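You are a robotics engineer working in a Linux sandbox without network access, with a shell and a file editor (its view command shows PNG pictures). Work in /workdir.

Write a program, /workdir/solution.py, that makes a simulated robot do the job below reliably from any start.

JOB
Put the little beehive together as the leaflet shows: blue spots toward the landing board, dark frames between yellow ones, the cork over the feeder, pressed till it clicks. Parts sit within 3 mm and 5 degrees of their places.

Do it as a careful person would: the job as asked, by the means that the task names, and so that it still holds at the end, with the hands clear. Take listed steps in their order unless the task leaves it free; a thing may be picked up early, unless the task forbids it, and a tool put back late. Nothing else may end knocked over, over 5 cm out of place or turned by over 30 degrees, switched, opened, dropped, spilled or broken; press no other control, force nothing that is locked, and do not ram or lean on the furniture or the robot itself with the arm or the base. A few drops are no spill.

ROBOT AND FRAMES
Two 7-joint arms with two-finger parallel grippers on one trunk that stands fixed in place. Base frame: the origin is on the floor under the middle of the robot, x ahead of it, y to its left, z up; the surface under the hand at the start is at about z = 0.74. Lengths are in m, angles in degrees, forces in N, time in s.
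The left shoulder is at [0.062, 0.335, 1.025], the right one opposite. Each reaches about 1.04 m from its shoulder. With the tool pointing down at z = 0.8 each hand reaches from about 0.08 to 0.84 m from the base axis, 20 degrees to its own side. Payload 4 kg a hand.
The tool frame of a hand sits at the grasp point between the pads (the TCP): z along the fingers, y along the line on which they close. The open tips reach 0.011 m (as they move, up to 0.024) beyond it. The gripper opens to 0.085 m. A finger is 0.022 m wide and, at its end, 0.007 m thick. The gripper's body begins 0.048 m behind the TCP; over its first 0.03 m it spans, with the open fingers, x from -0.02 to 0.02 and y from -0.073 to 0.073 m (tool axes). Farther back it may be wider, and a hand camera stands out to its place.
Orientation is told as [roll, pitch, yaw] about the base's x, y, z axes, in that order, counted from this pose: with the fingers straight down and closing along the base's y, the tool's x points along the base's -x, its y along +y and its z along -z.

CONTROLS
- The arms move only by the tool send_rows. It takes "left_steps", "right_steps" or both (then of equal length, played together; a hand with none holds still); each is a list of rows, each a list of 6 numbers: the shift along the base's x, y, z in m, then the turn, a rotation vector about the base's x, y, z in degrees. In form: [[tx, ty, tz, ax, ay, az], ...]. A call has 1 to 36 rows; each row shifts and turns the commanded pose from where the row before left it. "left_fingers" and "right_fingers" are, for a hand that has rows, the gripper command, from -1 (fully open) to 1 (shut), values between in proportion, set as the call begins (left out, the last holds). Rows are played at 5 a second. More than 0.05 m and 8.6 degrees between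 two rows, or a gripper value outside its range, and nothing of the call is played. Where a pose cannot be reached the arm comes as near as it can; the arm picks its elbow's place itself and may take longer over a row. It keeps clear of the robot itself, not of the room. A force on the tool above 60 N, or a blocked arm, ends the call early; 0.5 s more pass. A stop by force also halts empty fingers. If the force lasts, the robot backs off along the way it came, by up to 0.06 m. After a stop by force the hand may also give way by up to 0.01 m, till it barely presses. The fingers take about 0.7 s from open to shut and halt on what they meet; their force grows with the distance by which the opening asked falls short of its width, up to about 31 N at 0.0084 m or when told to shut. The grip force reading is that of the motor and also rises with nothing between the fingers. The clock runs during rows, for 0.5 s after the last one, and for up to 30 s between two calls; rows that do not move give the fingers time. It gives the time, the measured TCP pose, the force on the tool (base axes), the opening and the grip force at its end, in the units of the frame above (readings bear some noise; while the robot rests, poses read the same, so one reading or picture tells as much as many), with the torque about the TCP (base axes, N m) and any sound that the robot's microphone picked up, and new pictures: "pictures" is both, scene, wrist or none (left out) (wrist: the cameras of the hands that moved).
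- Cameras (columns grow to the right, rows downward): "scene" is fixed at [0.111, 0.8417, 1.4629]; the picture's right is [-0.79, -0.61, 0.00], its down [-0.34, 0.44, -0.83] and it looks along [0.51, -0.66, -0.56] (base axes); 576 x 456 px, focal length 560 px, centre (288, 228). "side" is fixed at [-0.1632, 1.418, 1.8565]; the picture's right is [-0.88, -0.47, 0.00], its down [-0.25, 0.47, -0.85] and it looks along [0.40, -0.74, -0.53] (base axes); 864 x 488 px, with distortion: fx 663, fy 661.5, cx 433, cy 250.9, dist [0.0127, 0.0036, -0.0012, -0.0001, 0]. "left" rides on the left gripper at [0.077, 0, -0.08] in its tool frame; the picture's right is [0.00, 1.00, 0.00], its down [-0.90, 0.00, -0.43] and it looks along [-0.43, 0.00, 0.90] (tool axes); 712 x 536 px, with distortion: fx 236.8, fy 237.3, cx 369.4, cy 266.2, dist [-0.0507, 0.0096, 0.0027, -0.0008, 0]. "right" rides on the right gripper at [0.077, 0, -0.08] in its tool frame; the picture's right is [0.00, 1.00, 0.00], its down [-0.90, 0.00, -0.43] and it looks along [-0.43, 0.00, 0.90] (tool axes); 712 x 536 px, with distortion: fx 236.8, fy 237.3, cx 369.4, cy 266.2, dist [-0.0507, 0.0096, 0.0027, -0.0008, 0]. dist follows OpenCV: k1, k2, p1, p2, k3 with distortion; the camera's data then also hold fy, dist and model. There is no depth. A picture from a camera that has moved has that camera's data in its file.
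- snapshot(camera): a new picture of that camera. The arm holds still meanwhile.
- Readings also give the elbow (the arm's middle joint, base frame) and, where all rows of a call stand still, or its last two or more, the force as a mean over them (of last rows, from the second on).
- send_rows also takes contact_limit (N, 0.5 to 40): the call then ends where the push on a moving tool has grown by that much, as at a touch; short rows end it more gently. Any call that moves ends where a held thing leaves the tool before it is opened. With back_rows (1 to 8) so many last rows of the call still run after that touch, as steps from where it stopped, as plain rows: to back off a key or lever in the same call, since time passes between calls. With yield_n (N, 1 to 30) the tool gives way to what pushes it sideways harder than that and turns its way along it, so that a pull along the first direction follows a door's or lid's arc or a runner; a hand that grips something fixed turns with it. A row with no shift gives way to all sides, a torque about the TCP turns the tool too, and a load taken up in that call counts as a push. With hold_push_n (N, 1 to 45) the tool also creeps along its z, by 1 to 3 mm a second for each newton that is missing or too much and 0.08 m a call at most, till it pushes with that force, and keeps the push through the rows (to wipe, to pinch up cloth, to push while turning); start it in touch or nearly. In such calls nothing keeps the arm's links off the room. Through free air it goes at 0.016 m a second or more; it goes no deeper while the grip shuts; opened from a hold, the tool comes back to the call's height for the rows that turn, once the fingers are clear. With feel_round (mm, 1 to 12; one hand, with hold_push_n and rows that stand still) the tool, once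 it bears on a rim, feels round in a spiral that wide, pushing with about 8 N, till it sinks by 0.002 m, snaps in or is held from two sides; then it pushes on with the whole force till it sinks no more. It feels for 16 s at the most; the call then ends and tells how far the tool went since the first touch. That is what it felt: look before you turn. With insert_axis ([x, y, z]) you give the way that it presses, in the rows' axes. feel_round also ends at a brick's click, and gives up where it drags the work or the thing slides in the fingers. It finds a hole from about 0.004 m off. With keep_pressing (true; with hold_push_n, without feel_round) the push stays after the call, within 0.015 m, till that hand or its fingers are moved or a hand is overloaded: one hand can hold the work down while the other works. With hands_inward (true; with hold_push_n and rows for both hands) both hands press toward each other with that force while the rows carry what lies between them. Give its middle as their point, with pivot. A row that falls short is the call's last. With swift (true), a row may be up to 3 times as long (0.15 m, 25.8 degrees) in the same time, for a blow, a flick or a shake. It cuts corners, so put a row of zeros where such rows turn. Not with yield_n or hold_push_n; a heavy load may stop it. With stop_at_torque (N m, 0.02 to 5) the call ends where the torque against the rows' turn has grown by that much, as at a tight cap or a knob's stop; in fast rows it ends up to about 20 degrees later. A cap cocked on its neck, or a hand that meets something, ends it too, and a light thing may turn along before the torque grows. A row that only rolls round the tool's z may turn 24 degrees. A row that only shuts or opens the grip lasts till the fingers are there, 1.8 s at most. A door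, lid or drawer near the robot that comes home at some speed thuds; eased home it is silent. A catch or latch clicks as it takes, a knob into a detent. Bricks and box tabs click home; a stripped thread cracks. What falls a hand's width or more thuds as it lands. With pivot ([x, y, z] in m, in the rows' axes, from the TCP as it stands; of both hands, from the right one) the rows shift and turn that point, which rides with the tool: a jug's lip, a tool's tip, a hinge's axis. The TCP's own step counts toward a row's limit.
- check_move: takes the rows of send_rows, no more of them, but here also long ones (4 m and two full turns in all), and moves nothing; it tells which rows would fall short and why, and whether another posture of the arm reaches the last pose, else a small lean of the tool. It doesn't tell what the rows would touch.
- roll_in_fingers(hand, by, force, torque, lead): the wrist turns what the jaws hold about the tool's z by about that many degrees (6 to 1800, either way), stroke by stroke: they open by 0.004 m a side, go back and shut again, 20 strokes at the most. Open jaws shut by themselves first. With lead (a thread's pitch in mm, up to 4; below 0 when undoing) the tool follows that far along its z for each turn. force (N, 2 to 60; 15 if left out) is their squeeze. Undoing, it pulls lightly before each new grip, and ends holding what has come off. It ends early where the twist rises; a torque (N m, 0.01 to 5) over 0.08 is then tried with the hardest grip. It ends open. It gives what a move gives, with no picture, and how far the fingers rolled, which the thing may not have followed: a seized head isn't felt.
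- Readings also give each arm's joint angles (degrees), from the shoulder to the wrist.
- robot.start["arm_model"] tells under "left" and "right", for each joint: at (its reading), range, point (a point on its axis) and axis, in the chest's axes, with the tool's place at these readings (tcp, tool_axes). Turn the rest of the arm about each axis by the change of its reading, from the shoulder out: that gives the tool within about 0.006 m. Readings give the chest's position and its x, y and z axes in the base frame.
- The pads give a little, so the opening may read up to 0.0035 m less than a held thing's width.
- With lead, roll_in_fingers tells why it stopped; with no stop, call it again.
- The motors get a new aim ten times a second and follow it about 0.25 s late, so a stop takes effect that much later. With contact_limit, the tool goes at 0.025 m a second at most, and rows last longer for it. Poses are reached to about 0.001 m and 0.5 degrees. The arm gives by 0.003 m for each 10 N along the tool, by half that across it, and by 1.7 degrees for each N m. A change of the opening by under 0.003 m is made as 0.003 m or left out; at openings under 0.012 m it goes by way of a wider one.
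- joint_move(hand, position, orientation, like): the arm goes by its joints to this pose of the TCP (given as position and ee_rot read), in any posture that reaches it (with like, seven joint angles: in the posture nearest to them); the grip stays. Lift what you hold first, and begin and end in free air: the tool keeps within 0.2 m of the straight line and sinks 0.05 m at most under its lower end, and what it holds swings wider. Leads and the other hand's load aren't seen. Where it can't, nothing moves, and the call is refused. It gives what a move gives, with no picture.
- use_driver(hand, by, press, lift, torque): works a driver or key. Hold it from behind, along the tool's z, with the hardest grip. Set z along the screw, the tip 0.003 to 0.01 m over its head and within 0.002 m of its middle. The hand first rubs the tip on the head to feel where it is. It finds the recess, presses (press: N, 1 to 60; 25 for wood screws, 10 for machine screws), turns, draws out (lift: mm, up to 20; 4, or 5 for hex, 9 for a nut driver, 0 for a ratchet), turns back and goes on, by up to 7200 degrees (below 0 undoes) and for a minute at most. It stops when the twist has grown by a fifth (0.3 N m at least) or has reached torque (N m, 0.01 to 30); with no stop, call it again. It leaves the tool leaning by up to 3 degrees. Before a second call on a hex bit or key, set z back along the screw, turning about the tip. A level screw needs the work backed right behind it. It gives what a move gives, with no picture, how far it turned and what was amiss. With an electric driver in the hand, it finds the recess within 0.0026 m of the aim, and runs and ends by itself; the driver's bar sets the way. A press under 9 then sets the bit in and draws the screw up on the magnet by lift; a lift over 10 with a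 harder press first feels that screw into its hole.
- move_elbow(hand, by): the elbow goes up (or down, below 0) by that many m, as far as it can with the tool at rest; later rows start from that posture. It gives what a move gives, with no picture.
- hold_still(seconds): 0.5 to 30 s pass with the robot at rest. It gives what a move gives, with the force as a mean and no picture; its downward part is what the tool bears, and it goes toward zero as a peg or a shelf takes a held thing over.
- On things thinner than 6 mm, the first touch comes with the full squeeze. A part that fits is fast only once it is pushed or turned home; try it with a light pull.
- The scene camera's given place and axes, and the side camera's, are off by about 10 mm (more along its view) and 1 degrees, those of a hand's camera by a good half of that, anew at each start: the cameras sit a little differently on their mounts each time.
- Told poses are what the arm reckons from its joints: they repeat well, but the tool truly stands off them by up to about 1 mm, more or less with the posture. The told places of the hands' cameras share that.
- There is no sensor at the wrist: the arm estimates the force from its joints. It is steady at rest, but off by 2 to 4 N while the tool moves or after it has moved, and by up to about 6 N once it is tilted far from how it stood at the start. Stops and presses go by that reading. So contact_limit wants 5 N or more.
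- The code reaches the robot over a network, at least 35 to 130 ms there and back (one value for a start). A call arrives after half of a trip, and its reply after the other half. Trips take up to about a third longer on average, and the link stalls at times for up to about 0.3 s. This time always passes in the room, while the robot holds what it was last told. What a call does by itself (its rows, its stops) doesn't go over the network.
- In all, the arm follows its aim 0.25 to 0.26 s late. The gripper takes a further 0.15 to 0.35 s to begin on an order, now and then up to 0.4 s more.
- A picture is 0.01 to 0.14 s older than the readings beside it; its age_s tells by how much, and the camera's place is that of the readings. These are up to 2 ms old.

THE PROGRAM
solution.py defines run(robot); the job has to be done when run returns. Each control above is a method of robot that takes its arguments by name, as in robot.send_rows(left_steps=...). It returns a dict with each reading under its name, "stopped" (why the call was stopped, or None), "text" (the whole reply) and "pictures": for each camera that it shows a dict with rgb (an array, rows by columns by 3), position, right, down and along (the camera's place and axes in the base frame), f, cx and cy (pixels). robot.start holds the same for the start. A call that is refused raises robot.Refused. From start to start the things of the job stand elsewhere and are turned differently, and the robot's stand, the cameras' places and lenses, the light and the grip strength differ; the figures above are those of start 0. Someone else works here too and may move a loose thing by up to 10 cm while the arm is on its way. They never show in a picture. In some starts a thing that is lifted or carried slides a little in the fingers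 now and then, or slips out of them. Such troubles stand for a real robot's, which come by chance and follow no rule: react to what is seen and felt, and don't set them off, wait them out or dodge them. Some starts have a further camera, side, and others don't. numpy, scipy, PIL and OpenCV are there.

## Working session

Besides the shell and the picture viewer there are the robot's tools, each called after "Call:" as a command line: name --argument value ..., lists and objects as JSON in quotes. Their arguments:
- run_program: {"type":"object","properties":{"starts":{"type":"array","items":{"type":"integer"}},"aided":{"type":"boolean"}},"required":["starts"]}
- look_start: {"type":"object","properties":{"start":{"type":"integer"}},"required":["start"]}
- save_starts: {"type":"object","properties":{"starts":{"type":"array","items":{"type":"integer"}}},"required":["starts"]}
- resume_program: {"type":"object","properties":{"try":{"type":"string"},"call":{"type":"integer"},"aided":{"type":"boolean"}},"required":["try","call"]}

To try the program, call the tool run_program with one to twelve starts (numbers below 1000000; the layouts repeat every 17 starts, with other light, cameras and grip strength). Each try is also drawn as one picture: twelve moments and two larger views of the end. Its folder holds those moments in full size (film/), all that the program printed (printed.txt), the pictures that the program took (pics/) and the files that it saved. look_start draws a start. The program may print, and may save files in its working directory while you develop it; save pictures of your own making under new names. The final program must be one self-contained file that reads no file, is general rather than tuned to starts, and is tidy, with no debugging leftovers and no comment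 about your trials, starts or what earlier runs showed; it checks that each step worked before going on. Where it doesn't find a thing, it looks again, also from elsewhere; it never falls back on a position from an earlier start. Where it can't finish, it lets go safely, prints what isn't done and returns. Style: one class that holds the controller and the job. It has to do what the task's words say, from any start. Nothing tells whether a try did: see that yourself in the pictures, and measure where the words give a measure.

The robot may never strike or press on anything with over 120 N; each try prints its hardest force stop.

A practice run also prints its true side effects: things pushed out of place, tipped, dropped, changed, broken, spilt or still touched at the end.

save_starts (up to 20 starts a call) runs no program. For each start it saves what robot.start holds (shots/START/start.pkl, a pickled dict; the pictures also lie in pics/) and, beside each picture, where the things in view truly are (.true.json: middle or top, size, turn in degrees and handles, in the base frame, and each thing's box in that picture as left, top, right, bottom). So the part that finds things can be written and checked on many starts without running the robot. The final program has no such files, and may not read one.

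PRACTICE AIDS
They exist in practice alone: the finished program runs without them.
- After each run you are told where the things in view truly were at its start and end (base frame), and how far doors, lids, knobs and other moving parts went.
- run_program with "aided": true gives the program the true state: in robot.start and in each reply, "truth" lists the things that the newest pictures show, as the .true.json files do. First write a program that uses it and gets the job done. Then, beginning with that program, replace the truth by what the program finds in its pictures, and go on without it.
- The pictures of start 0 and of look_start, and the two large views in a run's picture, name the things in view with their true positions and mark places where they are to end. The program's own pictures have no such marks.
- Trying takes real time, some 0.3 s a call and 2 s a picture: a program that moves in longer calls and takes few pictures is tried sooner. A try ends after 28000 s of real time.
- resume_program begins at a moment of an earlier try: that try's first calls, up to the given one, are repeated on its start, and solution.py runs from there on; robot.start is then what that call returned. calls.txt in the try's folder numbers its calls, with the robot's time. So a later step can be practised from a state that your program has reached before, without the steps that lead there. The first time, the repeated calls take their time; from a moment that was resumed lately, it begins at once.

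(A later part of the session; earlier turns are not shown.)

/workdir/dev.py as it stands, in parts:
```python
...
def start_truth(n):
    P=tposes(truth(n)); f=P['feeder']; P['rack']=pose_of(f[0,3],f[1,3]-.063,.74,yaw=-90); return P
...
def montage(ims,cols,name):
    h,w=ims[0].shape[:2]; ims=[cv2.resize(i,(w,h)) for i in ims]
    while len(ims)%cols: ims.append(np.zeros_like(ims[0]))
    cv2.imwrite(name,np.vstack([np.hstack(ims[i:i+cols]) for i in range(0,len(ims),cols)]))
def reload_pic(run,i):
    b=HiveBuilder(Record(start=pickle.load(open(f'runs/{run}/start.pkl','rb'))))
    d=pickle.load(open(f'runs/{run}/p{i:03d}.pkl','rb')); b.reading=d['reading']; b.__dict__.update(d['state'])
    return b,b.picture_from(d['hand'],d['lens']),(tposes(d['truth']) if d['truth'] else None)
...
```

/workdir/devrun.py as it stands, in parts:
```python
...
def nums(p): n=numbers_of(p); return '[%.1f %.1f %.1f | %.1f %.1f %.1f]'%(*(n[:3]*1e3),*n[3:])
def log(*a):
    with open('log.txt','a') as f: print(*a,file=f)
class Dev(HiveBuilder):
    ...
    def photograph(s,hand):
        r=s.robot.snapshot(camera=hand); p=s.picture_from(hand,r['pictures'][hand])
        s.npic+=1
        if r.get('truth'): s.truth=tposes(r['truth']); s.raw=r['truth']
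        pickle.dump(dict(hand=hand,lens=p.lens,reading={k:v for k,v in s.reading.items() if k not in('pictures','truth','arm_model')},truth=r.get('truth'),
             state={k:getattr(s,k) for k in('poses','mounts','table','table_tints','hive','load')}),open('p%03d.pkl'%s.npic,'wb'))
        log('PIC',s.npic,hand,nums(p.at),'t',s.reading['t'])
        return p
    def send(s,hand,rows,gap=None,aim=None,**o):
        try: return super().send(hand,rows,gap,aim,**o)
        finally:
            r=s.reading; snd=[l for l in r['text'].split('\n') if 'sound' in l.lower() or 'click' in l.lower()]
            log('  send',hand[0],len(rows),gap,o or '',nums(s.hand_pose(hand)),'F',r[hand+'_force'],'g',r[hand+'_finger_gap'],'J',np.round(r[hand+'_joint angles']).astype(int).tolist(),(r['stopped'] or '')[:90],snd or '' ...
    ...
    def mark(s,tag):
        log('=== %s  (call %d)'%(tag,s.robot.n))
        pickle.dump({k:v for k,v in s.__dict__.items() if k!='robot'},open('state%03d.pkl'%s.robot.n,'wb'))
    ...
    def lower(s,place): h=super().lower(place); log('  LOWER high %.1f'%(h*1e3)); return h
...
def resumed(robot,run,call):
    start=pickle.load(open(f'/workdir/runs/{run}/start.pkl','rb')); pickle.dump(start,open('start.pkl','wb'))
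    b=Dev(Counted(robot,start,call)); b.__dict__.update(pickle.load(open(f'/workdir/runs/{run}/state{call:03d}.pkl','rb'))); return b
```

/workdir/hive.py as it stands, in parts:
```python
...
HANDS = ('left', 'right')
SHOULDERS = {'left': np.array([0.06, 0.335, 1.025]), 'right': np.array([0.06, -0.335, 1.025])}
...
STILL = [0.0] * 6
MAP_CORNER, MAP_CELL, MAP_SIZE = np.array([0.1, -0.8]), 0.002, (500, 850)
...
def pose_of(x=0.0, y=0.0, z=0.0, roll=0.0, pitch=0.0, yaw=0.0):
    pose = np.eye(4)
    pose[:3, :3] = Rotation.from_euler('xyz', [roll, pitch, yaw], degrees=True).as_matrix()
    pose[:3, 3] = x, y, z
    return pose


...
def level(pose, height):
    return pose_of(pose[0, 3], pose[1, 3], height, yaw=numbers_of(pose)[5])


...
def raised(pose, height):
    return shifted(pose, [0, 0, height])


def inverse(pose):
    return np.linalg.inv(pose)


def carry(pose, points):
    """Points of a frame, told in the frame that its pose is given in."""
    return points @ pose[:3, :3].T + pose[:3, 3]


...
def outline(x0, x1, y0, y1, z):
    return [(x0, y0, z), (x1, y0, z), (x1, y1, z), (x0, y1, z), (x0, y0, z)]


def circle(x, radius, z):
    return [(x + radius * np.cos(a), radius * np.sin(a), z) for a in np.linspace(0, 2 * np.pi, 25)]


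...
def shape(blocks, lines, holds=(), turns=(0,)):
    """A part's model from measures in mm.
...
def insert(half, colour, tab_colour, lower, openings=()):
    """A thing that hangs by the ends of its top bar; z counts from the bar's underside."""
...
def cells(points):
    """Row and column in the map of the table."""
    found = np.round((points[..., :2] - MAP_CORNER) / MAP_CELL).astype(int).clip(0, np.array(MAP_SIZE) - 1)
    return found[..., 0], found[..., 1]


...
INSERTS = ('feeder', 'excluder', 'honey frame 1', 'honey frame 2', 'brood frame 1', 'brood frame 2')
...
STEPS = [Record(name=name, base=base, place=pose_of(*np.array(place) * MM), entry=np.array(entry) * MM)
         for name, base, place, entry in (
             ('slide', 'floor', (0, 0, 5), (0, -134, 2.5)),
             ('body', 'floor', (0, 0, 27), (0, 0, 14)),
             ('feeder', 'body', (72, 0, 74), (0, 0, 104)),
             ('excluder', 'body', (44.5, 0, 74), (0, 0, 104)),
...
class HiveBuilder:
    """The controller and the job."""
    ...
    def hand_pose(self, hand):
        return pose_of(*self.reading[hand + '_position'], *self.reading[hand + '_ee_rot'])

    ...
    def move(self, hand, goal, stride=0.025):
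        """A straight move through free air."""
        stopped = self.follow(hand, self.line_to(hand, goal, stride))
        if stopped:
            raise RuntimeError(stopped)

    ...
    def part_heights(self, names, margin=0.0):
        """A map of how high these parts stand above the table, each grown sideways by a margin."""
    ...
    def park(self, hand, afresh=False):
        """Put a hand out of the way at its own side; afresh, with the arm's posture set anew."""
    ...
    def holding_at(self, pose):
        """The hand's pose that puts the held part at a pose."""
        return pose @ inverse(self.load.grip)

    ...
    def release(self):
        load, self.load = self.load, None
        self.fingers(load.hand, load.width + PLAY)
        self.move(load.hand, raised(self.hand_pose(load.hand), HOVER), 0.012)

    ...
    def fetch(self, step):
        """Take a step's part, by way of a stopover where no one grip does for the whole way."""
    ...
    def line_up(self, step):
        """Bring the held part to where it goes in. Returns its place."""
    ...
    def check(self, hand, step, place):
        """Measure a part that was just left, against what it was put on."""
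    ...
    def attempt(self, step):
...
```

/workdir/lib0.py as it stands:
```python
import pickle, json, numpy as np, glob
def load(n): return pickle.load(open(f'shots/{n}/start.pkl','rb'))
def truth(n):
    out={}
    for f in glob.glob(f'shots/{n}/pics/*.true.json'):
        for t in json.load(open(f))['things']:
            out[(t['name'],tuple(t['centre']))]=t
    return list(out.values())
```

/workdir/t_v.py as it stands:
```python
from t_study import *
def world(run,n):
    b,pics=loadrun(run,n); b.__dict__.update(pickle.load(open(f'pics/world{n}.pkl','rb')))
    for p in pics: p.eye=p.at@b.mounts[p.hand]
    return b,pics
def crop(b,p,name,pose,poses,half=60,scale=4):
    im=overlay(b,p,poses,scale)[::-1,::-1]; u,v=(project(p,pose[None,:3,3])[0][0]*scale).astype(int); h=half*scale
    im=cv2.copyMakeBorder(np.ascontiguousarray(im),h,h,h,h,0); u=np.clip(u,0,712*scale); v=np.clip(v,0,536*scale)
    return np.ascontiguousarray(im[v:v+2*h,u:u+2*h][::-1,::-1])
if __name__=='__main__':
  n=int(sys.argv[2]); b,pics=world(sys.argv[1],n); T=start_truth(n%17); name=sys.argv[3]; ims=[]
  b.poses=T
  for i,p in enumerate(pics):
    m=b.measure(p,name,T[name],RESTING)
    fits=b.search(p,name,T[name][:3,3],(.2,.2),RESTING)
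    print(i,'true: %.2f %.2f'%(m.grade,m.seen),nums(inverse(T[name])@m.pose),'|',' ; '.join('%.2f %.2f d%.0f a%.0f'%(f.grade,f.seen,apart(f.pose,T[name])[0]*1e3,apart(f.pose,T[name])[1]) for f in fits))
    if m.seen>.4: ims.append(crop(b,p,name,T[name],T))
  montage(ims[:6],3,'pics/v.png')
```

```bash
cd /workdir && ls runs/017_start22/film runs/017_start22/pics; cat runs/017_start22/calls.txt | tail -18; python - <<'EOF'
import cv2,numpy as np
ims=[cv2.imread(f) for f in sorted(__import__('glob').glob('runs/017_start22/pics/*.png'))]
ims=[i[::-1,::-1] for i in ims]
print(len(ims))
cv2.imwrite('pics/v.png',np.vstack([np.hstack(ims[-4:-2]),np.hstack(ims[-2:])]))
EOF
```

```text
runs/017_start22/film:
00_223s.png
01_223s.png
02_240s.png
03_240s.png
04_254s.png
05_254s.png
06_269s.png
07_269s.png
08_285s.png
09_285s.png
10_288s.png
11_288s.png

runs/017_start22/pics:
146_left.json
146_left.png
149_right.json
149_right.png
159_left.json
159_left.png
161_left.json
161_left.png
163_left.json
163_left.png
115 255.9 s snapshot
116 257.5 s send_rows
117 257.5 s snapshot
118 262.5 s send_rows
119 265.3 s send_rows
120 265.4 s snapshot
121 266.4 s send_rows
122 269.0 s send_rows
123 270.8 s send_rows
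124 273.1 s send_rows
125 276.0 s send_rows
126 279.8 s send_rows
127 284.6 s send_rows
128 284.6 s snapshot
129 286.4 s send_rows
130 286.4 s snapshot
131 288.3 s send_rows
132 288.4 s snapshot
5
```

View /workdir/pics/v.png

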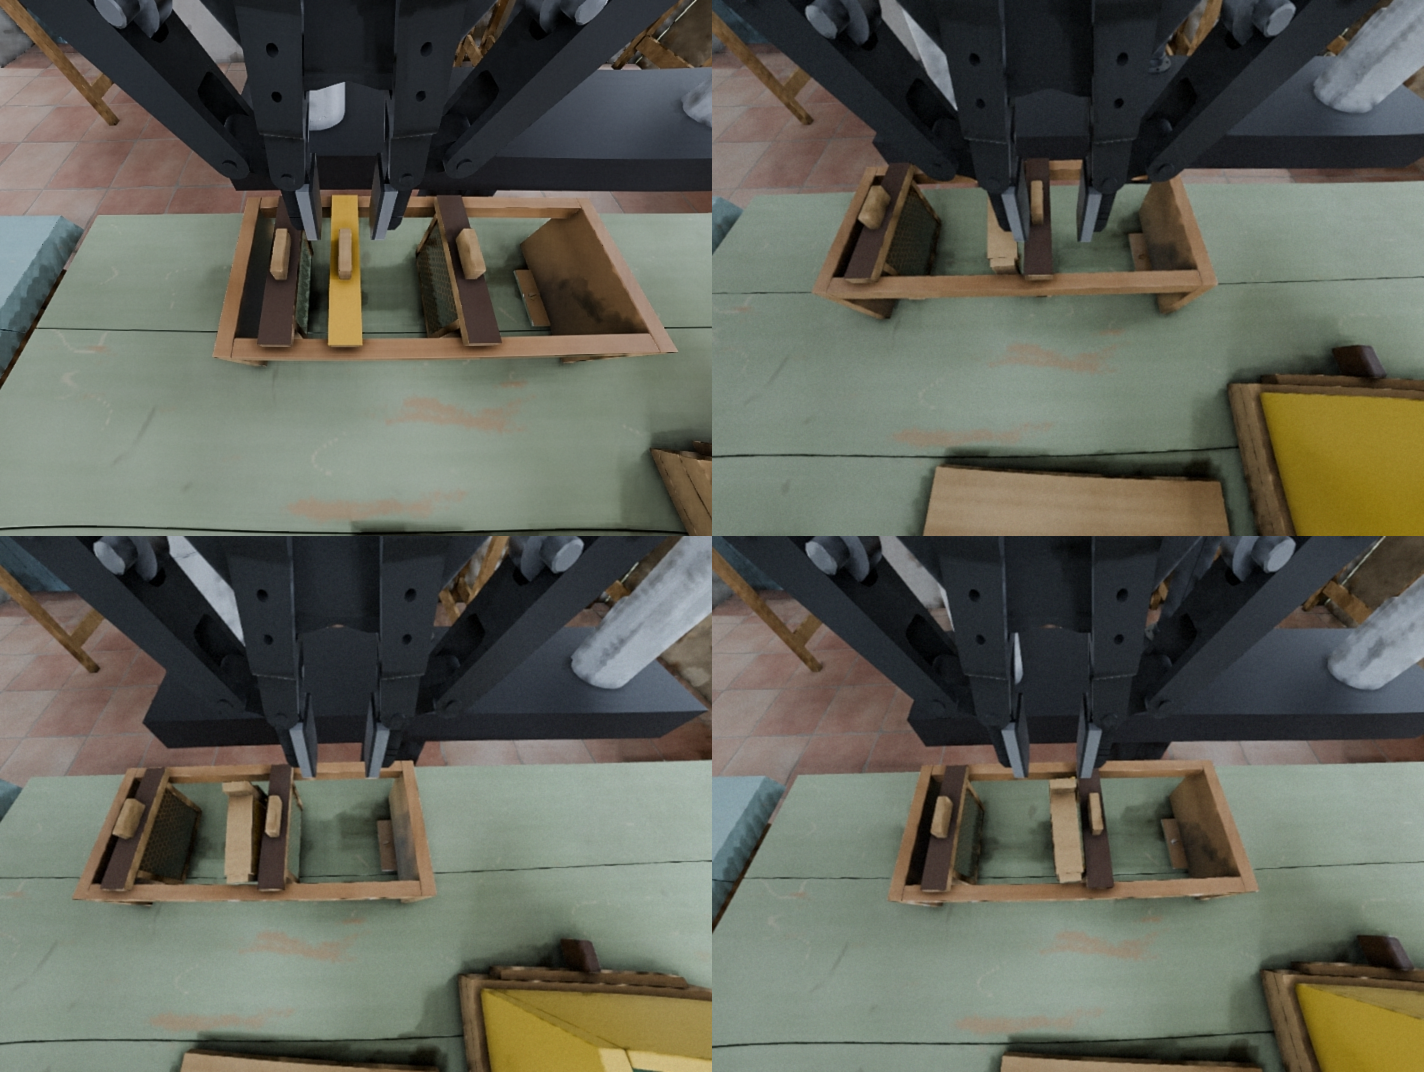

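```bash
cd /workdir && cat > solution.py <<'EOF'
import sys; sys.path.insert(0,'/workdir')
from devrun import *
def run(robot):
    b=resumed(robot,'016_start22',117); b.hive.append('honey frame 1')
    try:
        b.attempt(STEPS[8])
        st=STEPS[9]; b.mark('cork'); b.fetch(st); hand=b.load.hand; place=b.line_up(st); b.mark('lined up')
        b.lower(place)
        for f in (10,15,20,25,30,35):
            b.send(hand,[STILL]*5,hold_push_n=f); log(f,nums(inverse(b.poses['cover'])@b.poses['cork']), b.reading['text'][-300:] if f in(10,) else '')
        b.release(); b.check(hand,st,place)
        b.attempt(STEPS[10])
        for h in HANDS: b.park(h)
    except Exception: log(traceback.format_exc())
EOF
```

```text
(no output)
```

Call:
resume_program --try "runs/016_start22" --call 117 --aided true

```text
start 22: the program ran to its end; ended at 384 s after 69 calls; force stops 0; side effects: none; picture: runs/018_start22/film.png
truly, at the start (base frame, m): hive floor middle [0.578, 0.083, 0.756], turned -94.0 degrees; floor slide middle [0.383, 0.06, 0.752], turned -85.0 degrees; hive body middle [0.384, 0.36, 0.791], turned -116.0 degrees; honey frame middle [0.37, -0.117, 0.793], turned -90.0 degrees; brood frame middle [0.37, -0.202, 0.793], turned -90.0 degrees; brood frame middle [0.37, -0.327, 0.793], turned -90.0 degrees; honey frame middle [0.37, -0.285, 0.793], turned -90.0 degrees; queen excluder middle [0.37, -0.243, 0.794], turned -90.0 degrees; hive feeder middle [0.37, -0.159, 0.794], turned -90.0 degrees; inner cover middle [0.622, -0.181, 0.755], turned -94.0 degrees; hive roof middle [0.608, 0.384, 0.778], turned 80.0 degrees; feed cork middle [0.626, -0.39, 0.752], turned -121.0 degrees; leaflet middle [0.837, 0.4, 0.873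], turned -84.0 degrees
truly, at the end (base frame, m): hive floor middle [0.581, 0.086, 0.756], turned -95.0 degrees; floor slide middle [0.555, 0.069, 0.757], turned -95.0 degrees; hive body middle [0.58, 0.068, 0.818], turned -95.0 degrees; honey frame middle [0.586, 0.142, 0.818], turned -95.0 degrees; brood frame middle [0.37, -0.202, 0.793], turned -90.0 degrees; brood frame middle [0.37, -0.327, 0.793], turned -90.0 degrees; honey frame middle [0.37, -0.285, 0.793], turned -90.0 degrees; inner cover middle [0.579, 0.068, 0.879], turned -95.0 degrees; hive roof middle [0.579, 0.068, 0.9], turned 85.0 degrees; feed cork middle [0.573, -0.004, 0.882], turned -135.0 degrees
```

```bash
cd /workdir && cut -c1-300 runs/018_start22/log.txt | grep -v "^  File\|^    " | sed 's/J \[[^]]*\]//'
```

```text
=== INSTALL cover  (call 117)
== take cover right cost 0.0 [0.0 0.0 40.0 | 0.0 0.0 0.0]
  send l 14 None  [359.7 560.4 1099.9 | -0.1 0.0 -143.0] F [0.0, -0.9, -0.1] g 0.0151   
  send r 19 0.04  [577.2 -226.9 854.4 | 0.2 0.0 -94.1] F [-0.8, 0.0, 0.4] g 0.04   
PIC 37 right [577.2 -226.9 854.4 | 0.2 0.0 -94.1] t 266.6
  look cover g 0.94 s 0.94 chg [0.2 0.8 0.0 | 0.0 0.0 -0.1] err [0.9 0.1 -0.1 | 0.0 0.0 -0.1]
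  send r 4 None  [622.2 -181.9 813.9 | 0.1 0.0 -94.1] F [-1.2, 0.3, 1.2] g 0.04   
PIC 38 right [622.2 -181.9 813.9 | 0.1 0.0 -94.1] t 268.2
  look cover g 0.88 s 0.70 chg [0.1 -0.4 0.0 | 0.0 0.0 0.1] err [1.0 -0.3 -0.1 | 0.0 0.0 0.1]
  send r 2 None  [621.8 -182.7 804.4 | 0.2 0.0 -94.1] F [-1.1, 2.2, 0.8] g 0.04   
  send r 10 None {'contact_limit': 8} [621.5 -182.5 779.8 | 0.2 0.0 -94.1] F [-1.3, 1.5, 1.7] g 0.04   
  send r 3 0  [621.4 -182.6 779.9 | 0.2 0.0 -94.1] F [-1.5, 1.3, 2.2] g 0.016   
  send r 4 None  [621.8 -181.5 793.3 | -0.1 -0.1 -93.9] F [-1.5, 1.6, -0.7] g 0.016   
  send r 23 None  [398.9 64.4 964.2 | -0.1 0.2 -94.9] F [-0.9, 0.6, -1.0] g 0.016   
PIC 39 right [398.9 64.4 964.2 | -0.1 0.2 -94.9] t 280.8
  look body g 0.99 s 0.89 chg [-1.1 0.7 0.0 | 0.0 0.0 0.0] err [0.3 0.9 -0.1 | 0.0 0.0 0.2]
  held cover True chg [-0.2 -0.1 0.9 | 0.2 -0.1 0.0] err [1.2 -0.1 1.1 | 0.1 0.1 0.1]
  send r 10 None  [579.8 65.5 922.2 | -0.3 0.1 -94.9] F [-0.6, 0.7, -1.3] g 0.016   
PIC 40 right [579.8 65.5 922.2 | -0.3 0.1 -94.9] t 283.8
  look body g 0.00 s 0.00 chg [-0.0 0.0 0.0 | 0.0 0.0 -0.0] err [0.3 0.9 -0.1 | 0.0 0.0 0.2]
  held cover True chg [-0.1 0.0 -0.1 | 0.0 -0.0 0.0] err [0.1 -0.4 1.1 | -0.0 0.0 0.2]
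  send r 2 None  [579.9 65.3 916.9 | -0.3 0.1 -94.9] F [0.1, 1.0, -1.7] g 0.016   
  send r 8 None {'contact_limit': 8} [580.0 65.8 903.8 | 0.0 0.0 -94.9] F [-1.5, -0.7, 4.3] g 0.016   
  LOWER high 0.8
  send r 3 0.023  [580.0 65.8 903.8 | 0.0 0.0 -94.9] F [0.0, 0.2, 0.3] g 0.0235   
  send r 5 None  [579.7 65.1 937.6 | 0.0 0.1 -94.9] F [0.0, 0.6, -1.4] g 0.0235   
  send r 4 None  [534.6 19.1 976.8 | 0.0 0.1 -94.9] F [-0.6, -0.8, 1.1] g 0.0235   
PIC 41 right [534.6 19.1 976.8 | 0.0 0.1 -94.9] t 292.4
  CHECK cover g 0.96 s 0.94 [0.1 0.2 1.0 | -0.2 0.0 -0.0] base g 0.00 s 0.00 err [0.6 0.1 0.9 | -0.2 0.0 0.2]
=== cork  (call 136)
== take cork right cost 0.1 [0.0 0.0 35.8 | 0.0 0.0 180.0]
  send r 13 0.05  [624.5 -390.8 809.8 | -0.1 -0.2 -169.9] F [-1.7, 0.6, -0.2] g 0.0504   
PIC 42 right [624.5 -390.8 809.8 | -0.1 -0.2 -169.9] t 298.2
  look cork g 0.65 s 1.00 chg [0.0 -0.5 0.0 | 0.0 0.0 0.0] err [-1.1 -0.6 -0.1 | 0.0 0.0 11.0]
  send r 5 0.05  [534.6 -391.0 810.1 | 0.0 -0.1 -169.9] F [0.3, -0.8, -0.3] g 0.0504   
PIC 43 right [534.6 -391.0 810.1 | 0.0 -0.1 -169.9] t 300.1
  look cork g 0.77 s 1.00 chg [0.4 -0.2 0.0 | 0.0 0.0 0.0] err [-0.8 -0.2 -0.1 | 0.0 0.0 11.0]
  send r 5 None  [625.9 -390.1 810.5 | 0.0 -0.2 -169.8] F [-0.8, 0.3, 0.6] g 0.0504   
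PIC 44 right [625.9 -390.1 810.5 | 0.0 -0.2 -169.8] t 301.8
  look cork g 0.69 s 1.00 chg [0.2 -0.6 0.0 | 0.0 0.0 0.0] err [-0.5 -0.7 -0.1 | 0.0 0.0 11.0]
  send r 2 None  [625.2 -390.7 799.6 | 0.0 -0.1 -169.8] F [-0.5, -0.2, 1.8] g 0.0504   
  send r 10 None {'contact_limit': 8} [625.1 -391.2 775.1 | 0.0 -0.2 -169.8] F [0.2, -0.6, 1.1] g 0.0504   
  send r 3 0  [625.2 -390.8 775.1 | -0.1 0.2 -170.3] F [1.1, 0.0, 1.4] g 0.03   
  send r 4 None  [625.8 -390.3 789.7 | -0.1 0.2 -170.3] F [1.0, -1.1, 0.9] g 0.03   
  send r 20 None  [528.2 -5.5 967.8 | 0.0 0.2 175.4] F [-1.1, 0.9, 0.3] g 0.03   
PIC 45 right [528.2 -5.5 967.8 | 0.0 0.2 175.4] t 314.1
  look cover g 0.92 s 1.00 chg [0.0 -0.4 0.0 | 0.0 0.0 0.0] err [0.6 -0.3 -0.1 | 0.0 0.0 0.2]
  held cork True chg [2.1 -0.1 4.0 | -0.1 0.6 -0.0] err [2.5 -0.2 3.1 | -0.1 0.4 10.4]
  send r 5 None  [570.9 -4.8 923.9 | -0.2 0.6 175.4] F [-0.6, -0.2, 0.9] g 0.03   
PIC 46 right [570.9 -4.8 923.9 | -0.2 0.6 175.4] t 316.0
  look cover g 0.92 s 0.79 chg [-0.0 0.4 0.0 | 0.0 0.0 0.0] err [0.6 0.1 -0.1 | 0.0 0.0 0.2]
  held cork True chg [-0.1 -0.0 -0.3 | -0.1 -0.4 0.0] err [2.3 -0.4 2.9 | 0.0 -0.4 10.4]
  send r 2 None  [571.7 -4.6 919.7 | -0.2 0.6 175.4] F [-1.2, -0.2, 1.5] g 0.03   
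=== lined up  (call 151)
  send r 10 None {'contact_limit': 8} [572.2 -5.1 906.4 | 0.1 0.2 174.9] F [-0.8, -0.5, 2.4] g 0.03  stopped in row 8 (right hand): the force on the tool changed by as much as was asked; the  
  send r 7 None {'contact_limit': 8} [572.3 -5.1 906.4 | -0.4 0.2 175.3] F [0.2, -0.8, 1.9] g 0.03  stopped in row 6 (right hand): the force on the tool changed by as much as was asked; the  
  LOWER high 6.5
  send r 5 None {'hold_push_n': 10} [572.2 -4.9 906.2 | -0.5 0.5 175.3] F [-0.3, -2.3, 9.6] g 0.03   
10 [71.6 0.4 10.3 | 0.3 -0.3 90.1] force: 27.8
right_joint angles: [23.3, 48.2, -20.1, 61.4, 15.6, 72.1, -46.4]
right_elbow: [0.3489, -0.2118, 1.3071]
right joints allow a turn about the tool's z of: [160.0, -240.0]
chest position: [0.0001, -0.0002, 1.0248]
chest axes: [[1.0, 0.0, 0.0002], [0.0, 1.0, 0.0001], [-0.0002, -0.0001, 1.0]]
  send r 5 None {'hold_push_n': 15} [572.5 -4.8 906.1 | -0.6 0.6 175.3] F [-2.2, -2.7, 15.2] g 0.03   
15 [71.4 0.8 10.2 | 0.4 -0.4 90.1] 
  send r 5 None {'hold_push_n': 20} [572.6 -4.9 905.1 | -0.5 0.6 175.3] F [-3.0, -4.5, 19.8] g 0.03   
20 [71.6 0.9 9.2 | 0.3 -0.4 90.1] 
  send r 5 None {'hold_push_n': 25} [572.7 -4.7 905.1 | -0.5 0.7 175.3] F [-4.7, -5.9, 25.5] g 0.03   
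25 [71.4 1.0 9.2 | 0.3 -0.5 90.1] 
  send r 5 None {'hold_push_n': 30} [572.9 -4.6 905.0 | -0.6 0.9 175.2] F [-5.7, -6.7, 29.5] g 0.03   
30 [71.2 1.3 9.1 | 0.4 -0.7 90.0] 
  send r 5 None {'hold_push_n': 35} [573.3 -4.5 902.9 | -0.7 1.2 175.1] F [-5.1, -6.1, 32.8] g 0.03   
35 [71.0 1.9 7.0 | 0.5 -1.0 89.9] 
  send r 3 0.037  [573.7 -4.2 901.9 | -0.6 1.2 175.2] F [0.0, -0.5, 1.2] g 0.0375   
  send r 5 None  [571.9 -4.0 914.9 | -0.5 0.3 175.6] F [-0.4, -1.2, 0.8] g 0.0372   
  send r 6 None  [526.8 -4.3 914.6 | -0.5 0.3 175.6] F [-0.7, 0.6, 0.6] g 0.0372   
PIC 47 right [526.8 -4.3 914.6 | -0.5 0.3 175.6] t 336.7
  CHECK cork g 0.94 s 1.00 [0.7 -0.1 4.0 | -0.1 -0.1 0.2] base g 0.92 s 0.75 err [0.9 -0.3 0.9 | -0.1 -0.1 10.2]
=== INSTALL roof  (call 163)
== take roof left cost 0.1 [0.0 0.0 84.9 | 0.0 0.0 0.0]
  send r 17 None  [360.0 -559.6 1100.4 | 0.2 -0.2 142.8] F [-0.7, -0.3, 0.2] g 0.0372   
  send l 21 0.042  [608.1 382.9 900.3 | -0.2 -0.2 80.4] F [-1.0, 1.0, 0.8] g 0.0423   
PIC 48 left [608.1 382.9 900.3 | -0.2 -0.2 80.4] t 347.0
  look roof g 0.63 s 0.88 chg [0.6 0.2 0.0 | 0.0 0.0 0.2] err [0.6 0.2 -0.1 | 0.0 0.0 0.6]
  send l 4 0.042  [653.1 428.7 940.6 | -0.2 0.1 80.4] F [-1.5, -0.9, 0.1] g 0.0423   
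PIC 49 left [653.1 428.7 940.6 | -0.2 0.1 80.4] t 348.9
  look roof g 0.67 s 0.96 chg [0.5 0.6 0.0 | 0.0 0.0 0.0] err [0.5 0.5 -0.1 | 0.0 0.0 0.4]
  send l 5 None  [606.8 384.2 861.4 | -0.2 0.0 80.5] F [0.7, 2.0, 0.6] g 0.0423   
PIC 50 left [606.8 384.2 861.4 | -0.2 0.0 80.5] t 350.9
  look roof g 0.53 s 0.71 chg [-0.1 0.1 0.0 | 0.0 0.0 0.1] err [0.4 0.6 -0.1 | 0.0 0.0 0.5]
  send l 2 None  [607.0 384.3 850.0 | -0.2 0.1 80.4] F [-0.1, -0.3, 1.1] g 0.0423   
  send l 10 None {'contact_limit': 8} [607.2 384.2 825.0 | -0.2 0.1 80.5] F [0.5, 0.3, 1.6] g 0.0423   
  send l 3 0  [607.2 384.2 825.1 | -0.1 0.1 80.4] F [0.4, 0.5, 1.5] g 0.0179   
  send l 4 None  [607.5 384.7 839.2 | -0.2 0.1 80.5] F [-0.2, 0.3, -5.0] g 0.0179   
  send l 23 None  [398.7 113.1 993.2 | 0.1 0.2 84.8] F [-0.5, 1.4, -4.9] g 0.0179   
PIC 51 left [398.7 113.1 993.2 | 0.1 0.2 84.8] t 363.9
  look cover g 0.96 s 0.93 chg [-0.5 0.0 0.0 | 0.0 0.0 -0.1] err [-0.0 0.5 -0.1 | 0.0 0.0 -0.0]
  held roof True chg [0.7 0.2 -0.2 | 0.7 -0.0 -0.2] err [0.4 0.6 0.1 | 0.8 0.2 -0.4]
  send l 10 None  [578.2 68.0 993.3 | -0.6 0.0 84.8] F [0.2, 1.1, -3.0] g 0.0179   
PIC 52 left [578.2 68.0 993.3 | -0.6 0.0 84.8] t 366.8
  look cover g 0.00 s 0.00 chg [0.0 -0.0 0.0 | 0.0 0.0 -0.0] err [-0.0 0.5 -0.1 | 0.0 0.0 -0.0]
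  held roof True chg [-0.0 -0.1 -0.2 | 0.1 0.0 -0.0] err [0.6 0.0 1.0 | 0.1 -0.0 -0.4]
  send l 2 None  [578.4 67.8 989.6 | -0.5 0.0 85.3] F [0.0, 1.2, -2.1] g 0.0179   
  send l 15 None {'contact_limit': 8} [579.0 67.9 946.9 | -0.3 0.1 85.3] F [-0.2, 0.3, -0.3] g 0.0179  stopped in row 15 (left hand): the force on the tool changed by as much as was asked; the  
  send l 5 None {'contact_limit': 8} [579.1 67.7 946.9 | -0.4 0.0 85.3] F [-0.4, 1.0, 5.8] g 0.0179   
  LOWER high 1.7
  send l 3 0.0249  [579.0 67.7 947.0 | -0.4 0.0 85.2] F [-0.1, 0.4, 1.8] g 0.0249   
  send l 5 None  [578.1 66.9 977.7 | -0.4 0.0 85.2] F [1.0, -0.4, -1.3] g 0.0249   
  send l 5 None  [533.2 112.3 1057.2 | -0.6 0.0 85.2] F [-0.1, -0.4, 0.8] g 0.0249   
PIC 53 left [533.2 112.3 1057.2 | -0.6 0.0 85.2] t 379.4
  CHECK roof g 0.95 s 0.94 [0.1 0.9 1.9 | 0.5 0.0 0.1] base g 0.00 s 0.00 err [0.1 0.4 -0.2 | 0.5 0.0 0.1]
  send l 20 None  [360.9 560.7 1100.5 | -0.1 0.0 -143.2] F [-0.5, 0.2, 0.7] g 0.0249   
```

```bash
cd /workdir && grep -il "click" runs/018_start22/*.txt; cat > t9.py <<'EOF'
from t_v import *
ims=[]
for i in (44,45,46,47):
    b,p,T=reload_pic('018_start22',i)
    ims.append(crop(b,p,'cork',T['cork'],{k:T[k] for k in ('cork','cover') if k in T},half=70,scale=4))
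    d=pickle.load(open(f'runs/018_start22/p{i:03d}.pkl','rb'))
    print([t for t in d['truth'] if 'cork' in t['name']])
montage(ims,2,'pics/v.png')
EOF
python t9.py
```

```text
[{'name': 'feed cork', 'centre': [0.626, -0.39, 0.752], 'size': [0.03, 0.03, 0.024], 'yaw': -121.0, 'tilt': 0, 'foot_top_z': [0.74, 0.763]}]
[{'name': 'feed cork', 'centre': [0.528, -0.005, 0.945], 'size': [0.03, 0.03, 0.024], 'yaw': -135.0, 'tilt': 0, 'foot_top_z': [0.933, 0.957]}]
[{'name': 'feed cork', 'centre': [0.571, -0.004, 0.901], 'size': [0.03, 0.03, 0.024], 'yaw': -135.0, 'tilt': 0, 'foot_top_z': [0.889, 0.913]}]
[{'name': 'feed cork', 'centre': [0.573, -0.004, 0.882], 'size': [0.03, 0.03, 0.024], 'yaw': -135.0, 'tilt': 0, 'foot_top_z': [0.871, 0.894]}]
```

View /workdir/pics/v.png

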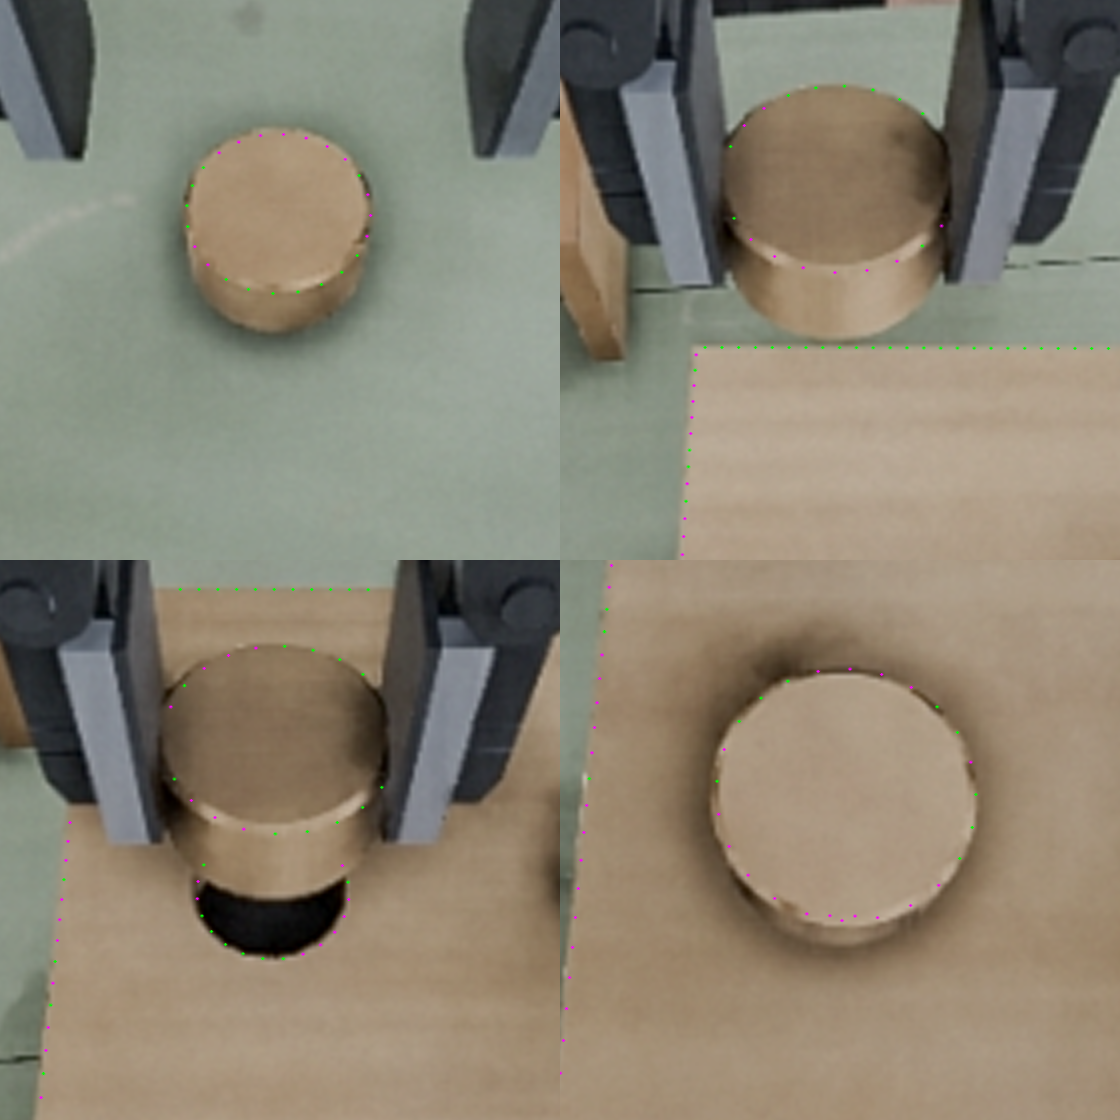

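```bash
cd /workdir && cat > solution.py <<'EOF'
import sys; sys.path.insert(0,'/workdir')
from devrun import *
def run(robot):
    b=resumed(robot,'018_start22',151)
    try:
        st=STEPS[9]; hand=b.load.hand
        b.load.grip=inverse(pose_of(z=.035,yaw=180)); b.poses['cork']=b.hand_pose(hand)@b.load.grip
        place=b.poses['cover']@st.place; place[:3,:3]=level(b.poses['cork'],0)[:3,:3]
        b.move(hand,b.holding_at(raised(place,.016))); b.photograph(hand)
        b.lower(place); log(sorted(b.reading))
        for f in (8,12,16,20,24,28):
            b.send(hand,[STILL]*4,hold_push_n=f); log(f,nums(inverse(b.poses['cover'])@b.poses['cork']), b.reading['text'][:330].replace('\n',' | ') if f in(8,20) else '',{k:v for k,v in b.reading.items() if 'sound' in k or 'hear' in k})
            b.photograph(hand); log([ (t['centre'],t['foot_top_z']) for t in b.raw if 'cork' in t['name']])
        b.release(); b.check(hand,st,place)
    except Exception: log(traceback.format_exc())
EOF
```

```text
(no output)
```

Call:
resume_program --try "runs/018_start22" --call 151 --aided true

```text
start 22: the program ran to its end; ended at 338 s after 20 calls; force stops 0; side effects: none; picture: runs/019_start22/film.png
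truly, at the start (base frame, m): hive floor middle [0.578, 0.083, 0.756], turned -94.0 degrees; floor slide middle [0.383, 0.06, 0.752], turned -85.0 degrees; hive body middle [0.384, 0.36, 0.791], turned -116.0 degrees; honey frame middle [0.37, -0.117, 0.793], turned -90.0 degrees; brood frame middle [0.37, -0.202, 0.793], turned -90.0 degrees; brood frame middle [0.37, -0.327, 0.793], turned -90.0 degrees; honey frame middle [0.37, -0.285, 0.793], turned -90.0 degrees; queen excluder middle [0.37, -0.243, 0.794], turned -90.0 degrees; hive feeder middle [0.37, -0.159, 0.794], turned -90.0 degrees; inner cover middle [0.622, -0.181, 0.755], turned -94.0 degrees; hive roof middle [0.608, 0.384, 0.778], turned 80.0 degrees; feed cork middle [0.626, -0.39, 0.752], turned -121.0 degrees; leaflet middle [0.837, 0.4, 0.873], turned -84.0 degrees
truly, at the end (base frame, m): hive floor middle [0.581, 0.085, 0.756], turned -95.0 degrees; floor slide middle [0.555, 0.069, 0.757], turned -95.0 degrees; hive body middle [0.58, 0.068, 0.818], turned -95.0 degrees; honey frame middle [0.586, 0.142, 0.818], turned -95.0 degrees; brood frame middle [0.37, -0.202, 0.793], turned -90.0 degrees; brood frame middle [0.37, -0.327, 0.793], turned -90.0 degrees; honey frame middle [0.37, -0.285, 0.793], turned -90.0 degrees; queen excluder middle [0.576, 0.022, 0.819], turned -95.0 degrees; hive feeder middle [0.574, -0.005, 0.819], turned -95.0 degrees; inner cover middle [0.581, 0.067, 0.879], turned -95.0 degrees; hive roof middle [0.608, 0.384, 0.778], turned 80.0 degrees; feed cork middle [0.575, -0.004, 0.882], turned -135.0 degrees
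```

```bash
cd /workdir && cut -c1-500 runs/019_start22/log.txt | grep -v "^  File\|^    \|^PIC" | sed 's/J \[[^]]*\]//'
```

```text
  send r 2 None  [574.1 -5.2 918.8 | 0.1 0.2 175.4] F [-1.6, 0.9, 1.2] g 0.03   
  send r 9 None {'contact_limit': 8} [574.2 -4.9 906.4 | 0.1 0.2 175.4] F [-1.2, -0.4, 2.7] g 0.03  stopped in row 8 (right hand): the force on the tool changed by as much as was asked; the  
  send r 6 None {'contact_limit': 8} [574.2 -5.2 906.4 | -0.4 0.0 175.3] F [-0.9, 0.6, 1.5] g 0.03  stopped in row 6 (right hand): the force on the tool changed by as much as was asked; the  
  LOWER high 3.5
['chest axes', 'chest position', 'left_ee_rot', 'left_elbow', 'left_finger_gap', 'left_force', 'left_grip_force', 'left_joint angles', 'left_position', 'left_torque', 'pictures', "right joints allow a turn about the tool's z of", 'right_ee_rot', 'right_elbow', 'right_finger_gap', 'right_force', 'right_grip_force', 'right_joint angles', 'right_position', 'right_torque', 'stopped', 'stopped in row 6 (right hand)', 't', 'text', 'truth']
  send r 4 None {'hold_push_n': 8} [574.3 -5.0 906.2 | -0.5 0.2 175.3] F [-2.2, -0.6, 8.0] g 0.03   
8 [71.4 0.4 7.3 | 0.5 -0.2 90.1] t: 324.1 | left_position: [0.3603, 0.56, 1.1002] | left_ee_rot: [-0.2, 0.1, -143.0] | left_force: [0.2, 0.0, 0.4] | left_mean force: [0.27, -0.08, 0.42] | left_torque: [0.03, 0.01, 0.04] | left_finger_gap: 0.0151 | left_grip_force: 0.2 | left_joint angles: [-63.5, 11.2, -32.2, 85.9, 6.1, 84.6, -5.8] | left_elbow: [0.089, 0.403, 1.4381] | right_posi {}
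[([0.575, -0.005, 0.883], [0.872, 0.895])]
  send r 4 None {'hold_push_n': 12} [574.4 -4.9 906.2 | -0.5 0.2 175.3] F [-3.4, -1.3, 12.2] g 0.03   
12 [71.3 0.5 7.3 | 0.5 -0.2 90.1]  {}
[([0.575, -0.004, 0.883], [0.872, 0.895])]
  send r 4 None {'hold_push_n': 16} [574.5 -4.7 906.1 | -0.5 0.3 175.3] F [-4.6, -2.2, 16.4] g 0.03   
16 [71.0 0.7 7.2 | 0.5 -0.3 90.1]  {}
[([0.575, -0.004, 0.883], [0.871, 0.895])]
  send r 4 None {'hold_push_n': 20} [574.2 -4.9 905.3 | -0.5 0.3 175.3] F [-5.3, -2.8, 19.6] g 0.03   
20 [71.3 0.4 6.4 | 0.5 -0.3 90.1] t: 328.5 | left_position: [0.36, 0.5599, 1.1003] | left_ee_rot: [-0.1, 0.1, -143.0] | left_force: [0.1, 0.0, 0.4] | left_mean force: [0.22, -0.04, 0.4] | left_torque: [0.02, 0.0, 0.04] | left_finger_gap: 0.0151 | left_grip_force: 0.0 | left_joint angles: [-63.5, 11.2, -32.2, 85.9, 6.1, 84.6, -5.8] | left_elbow: [0.089, 0.403, 1.4381] | right_positi {'heard': 'snap'}
[([0.574, -0.005, 0.882], [0.87, 0.894])]
  send r 4 None {'hold_push_n': 24} [574.3 -4.8 905.3 | -0.5 0.4 175.3] F [-6.2, -3.6, 24.2] g 0.03   
24 [71.2 0.5 6.4 | 0.5 -0.4 90.1]  {}
[([0.575, -0.005, 0.882], [0.87, 0.894])]
  send r 4 None {'hold_push_n': 28} [574.4 -4.7 905.3 | -0.5 0.5 175.3] F [-7.7, -4.7, 28.3] g 0.03   
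28 [71.1 0.7 6.4 | 0.5 -0.5 90.1]  {}
[([0.575, -0.004, 0.882], [0.87, 0.894])]
  send r 3 0.037  [574.4 -4.7 905.4 | -0.5 0.5 175.3] F [-1.0, 0.5, 0.7] g 0.0375   
  send r 5 None  [574.3 -4.8 922.0 | -0.3 0.1 175.3] F [-0.5, -0.5, 0.5] g 0.0375   
  send r 6 None  [529.1 -4.9 921.2 | -0.2 0.1 175.3] F [0.3, 0.2, 1.8] g 0.0375   
  CHECK cork g 1.00 s 1.00 [0.7 0.0 4.4 | 0.2 0.1 0.1] base g 0.93 s 0.78 err [0.2 -1.0 1.2 | 0.2 0.1 10.4]
```

```bash
cd /workdir && python -c "
import cv2
im=cv2.imread('runs/018_start22/film.png'); print(im.shape)
cv2.imwrite('pics/v.png',im[im.shape[0]*3//5-40:])"; grep -h "heard" runs/*/log.txt | head -3
```

```text
(1000, 1280, 3)
20 [71.3 0.4 6.4 | 0.5 -0.3 90.1] t: 328.5 | left_position: [0.36, 0.5599, 1.1003] | left_ee_rot: [-0.1, 0.1, -143.0] | left_force: [0.1, 0.0, 0.4] | left_mean force: [0.22, -0.04, 0.4] | left_torque: [0.02, 0.0, 0.04] | left_finger_gap: 0.0151 | left_grip_force: 0.0 | left_joint angles: [-63.5, 11.2, -32.2, 85.9, 6.1, 84.6, -5.8] | left_elbow: [0.089, 0.403, 1.4381] | right_positi {'heard': 'snap'}
```

View /workdir/pics/v.png

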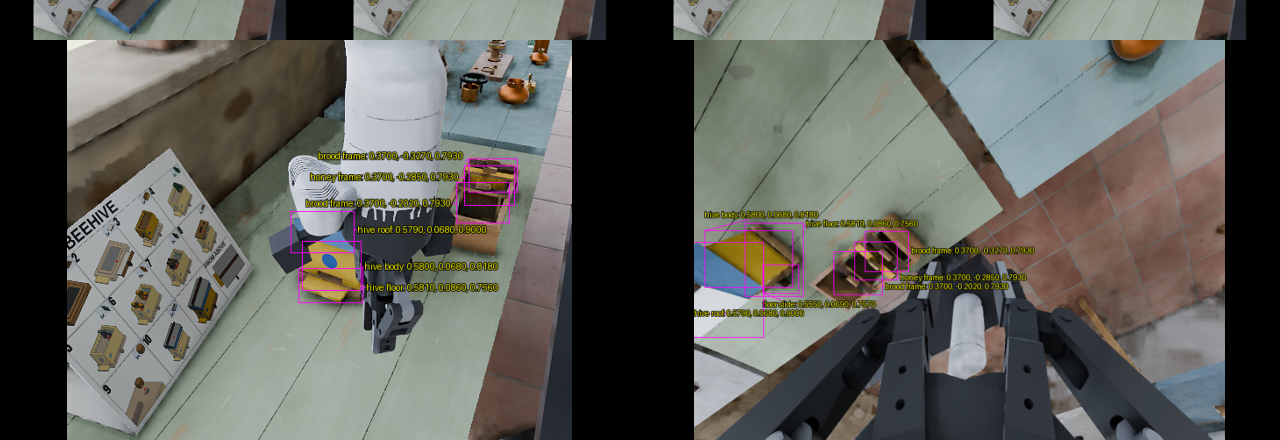

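```bash
cd /workdir && cat > t_lay.py <<'EOF'
from dev import *
def draw(b,extra=(),label=''):
    im=np.full((*MAP_SIZE,3),60,np.uint8); im[b.bare_table]=(110,130,110)
    col={'floor':(60,140,220),'slide':(220,220,220),'body':(0,220,240),'rack':(60,90,140),'cover':(140,190,230),'roof':(200,130,60),'cork':(0,0,255)}
    for k in b.poses: im[b.part_heights([k])>0]=col.get(k,(30,60,30))
    for P,c in extra:
        for box in ((-.082,.082,-.24,-.07),(-.148,.111,-.07,.07)):
            pts=carry(P,np.array(outline(*box,0))); cv2.polylines(im,[np.int32(cells(pts)[::-1]).T.copy()],False,c,2)
    for h in HANDS: cv2.circle(im,(int((SHOULDERS[h][1]+.8)/.002),int((SHOULDERS[h][0]-.1)/.002)),int(.65/.002),(255,0,255),1)
    im=np.ascontiguousarray(im[60:440][::-1,::-1]); cv2.putText(im,label,(10,40),0,1.3,(255,255,255),3)
    return cv2.resize(im,None,fx=.45,fy=.45,interpolation=cv2.INTER_AREA)
def truth_world(n):
    b=HiveBuilder(Record(start=load(n))); b.poses=start_truth(n); b.rack_places=[b.poses[k] for k in INSERTS]
    for t in truth(n):
        if t['name']=='leaflet': b.leaf=t
    return b
if __name__=='__main__':
    ims=[]
    for n in range(17):
        b=truth_world(n); l=getattr(b,'leaf',None)
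        if l:
            P=pose_of(*l['centre'][:2],yaw=l['yaw']); sx,sy=l['size'][0]/2,l['size'][1]/2
            m=np.ones(MAP_SIZE,np.uint8); cv2.fillConvexPoly(m,np.int32(cells(carry(P,np.array(outline(-sx,sx,-sy,sy,0))))[::-1]).T.copy(),0); b.bare_table=m>0
        ims.append(draw(b,[(b.poses['floor'],(0,0,255))],str(n)))
    montage(ims,4,'pics/v.png')
EOF
python t_lay.py; ls pics/*.pkl
```

```text
pics/world15.pkl
pics/world16.pkl
pics/world17.pkl
pics/world18.pkl
pics/world19.pkl
pics/world20.pkl
pics/world21.pkl
pics/world22.pkl
pics/world7.pkl
pics/world8.pkl
```

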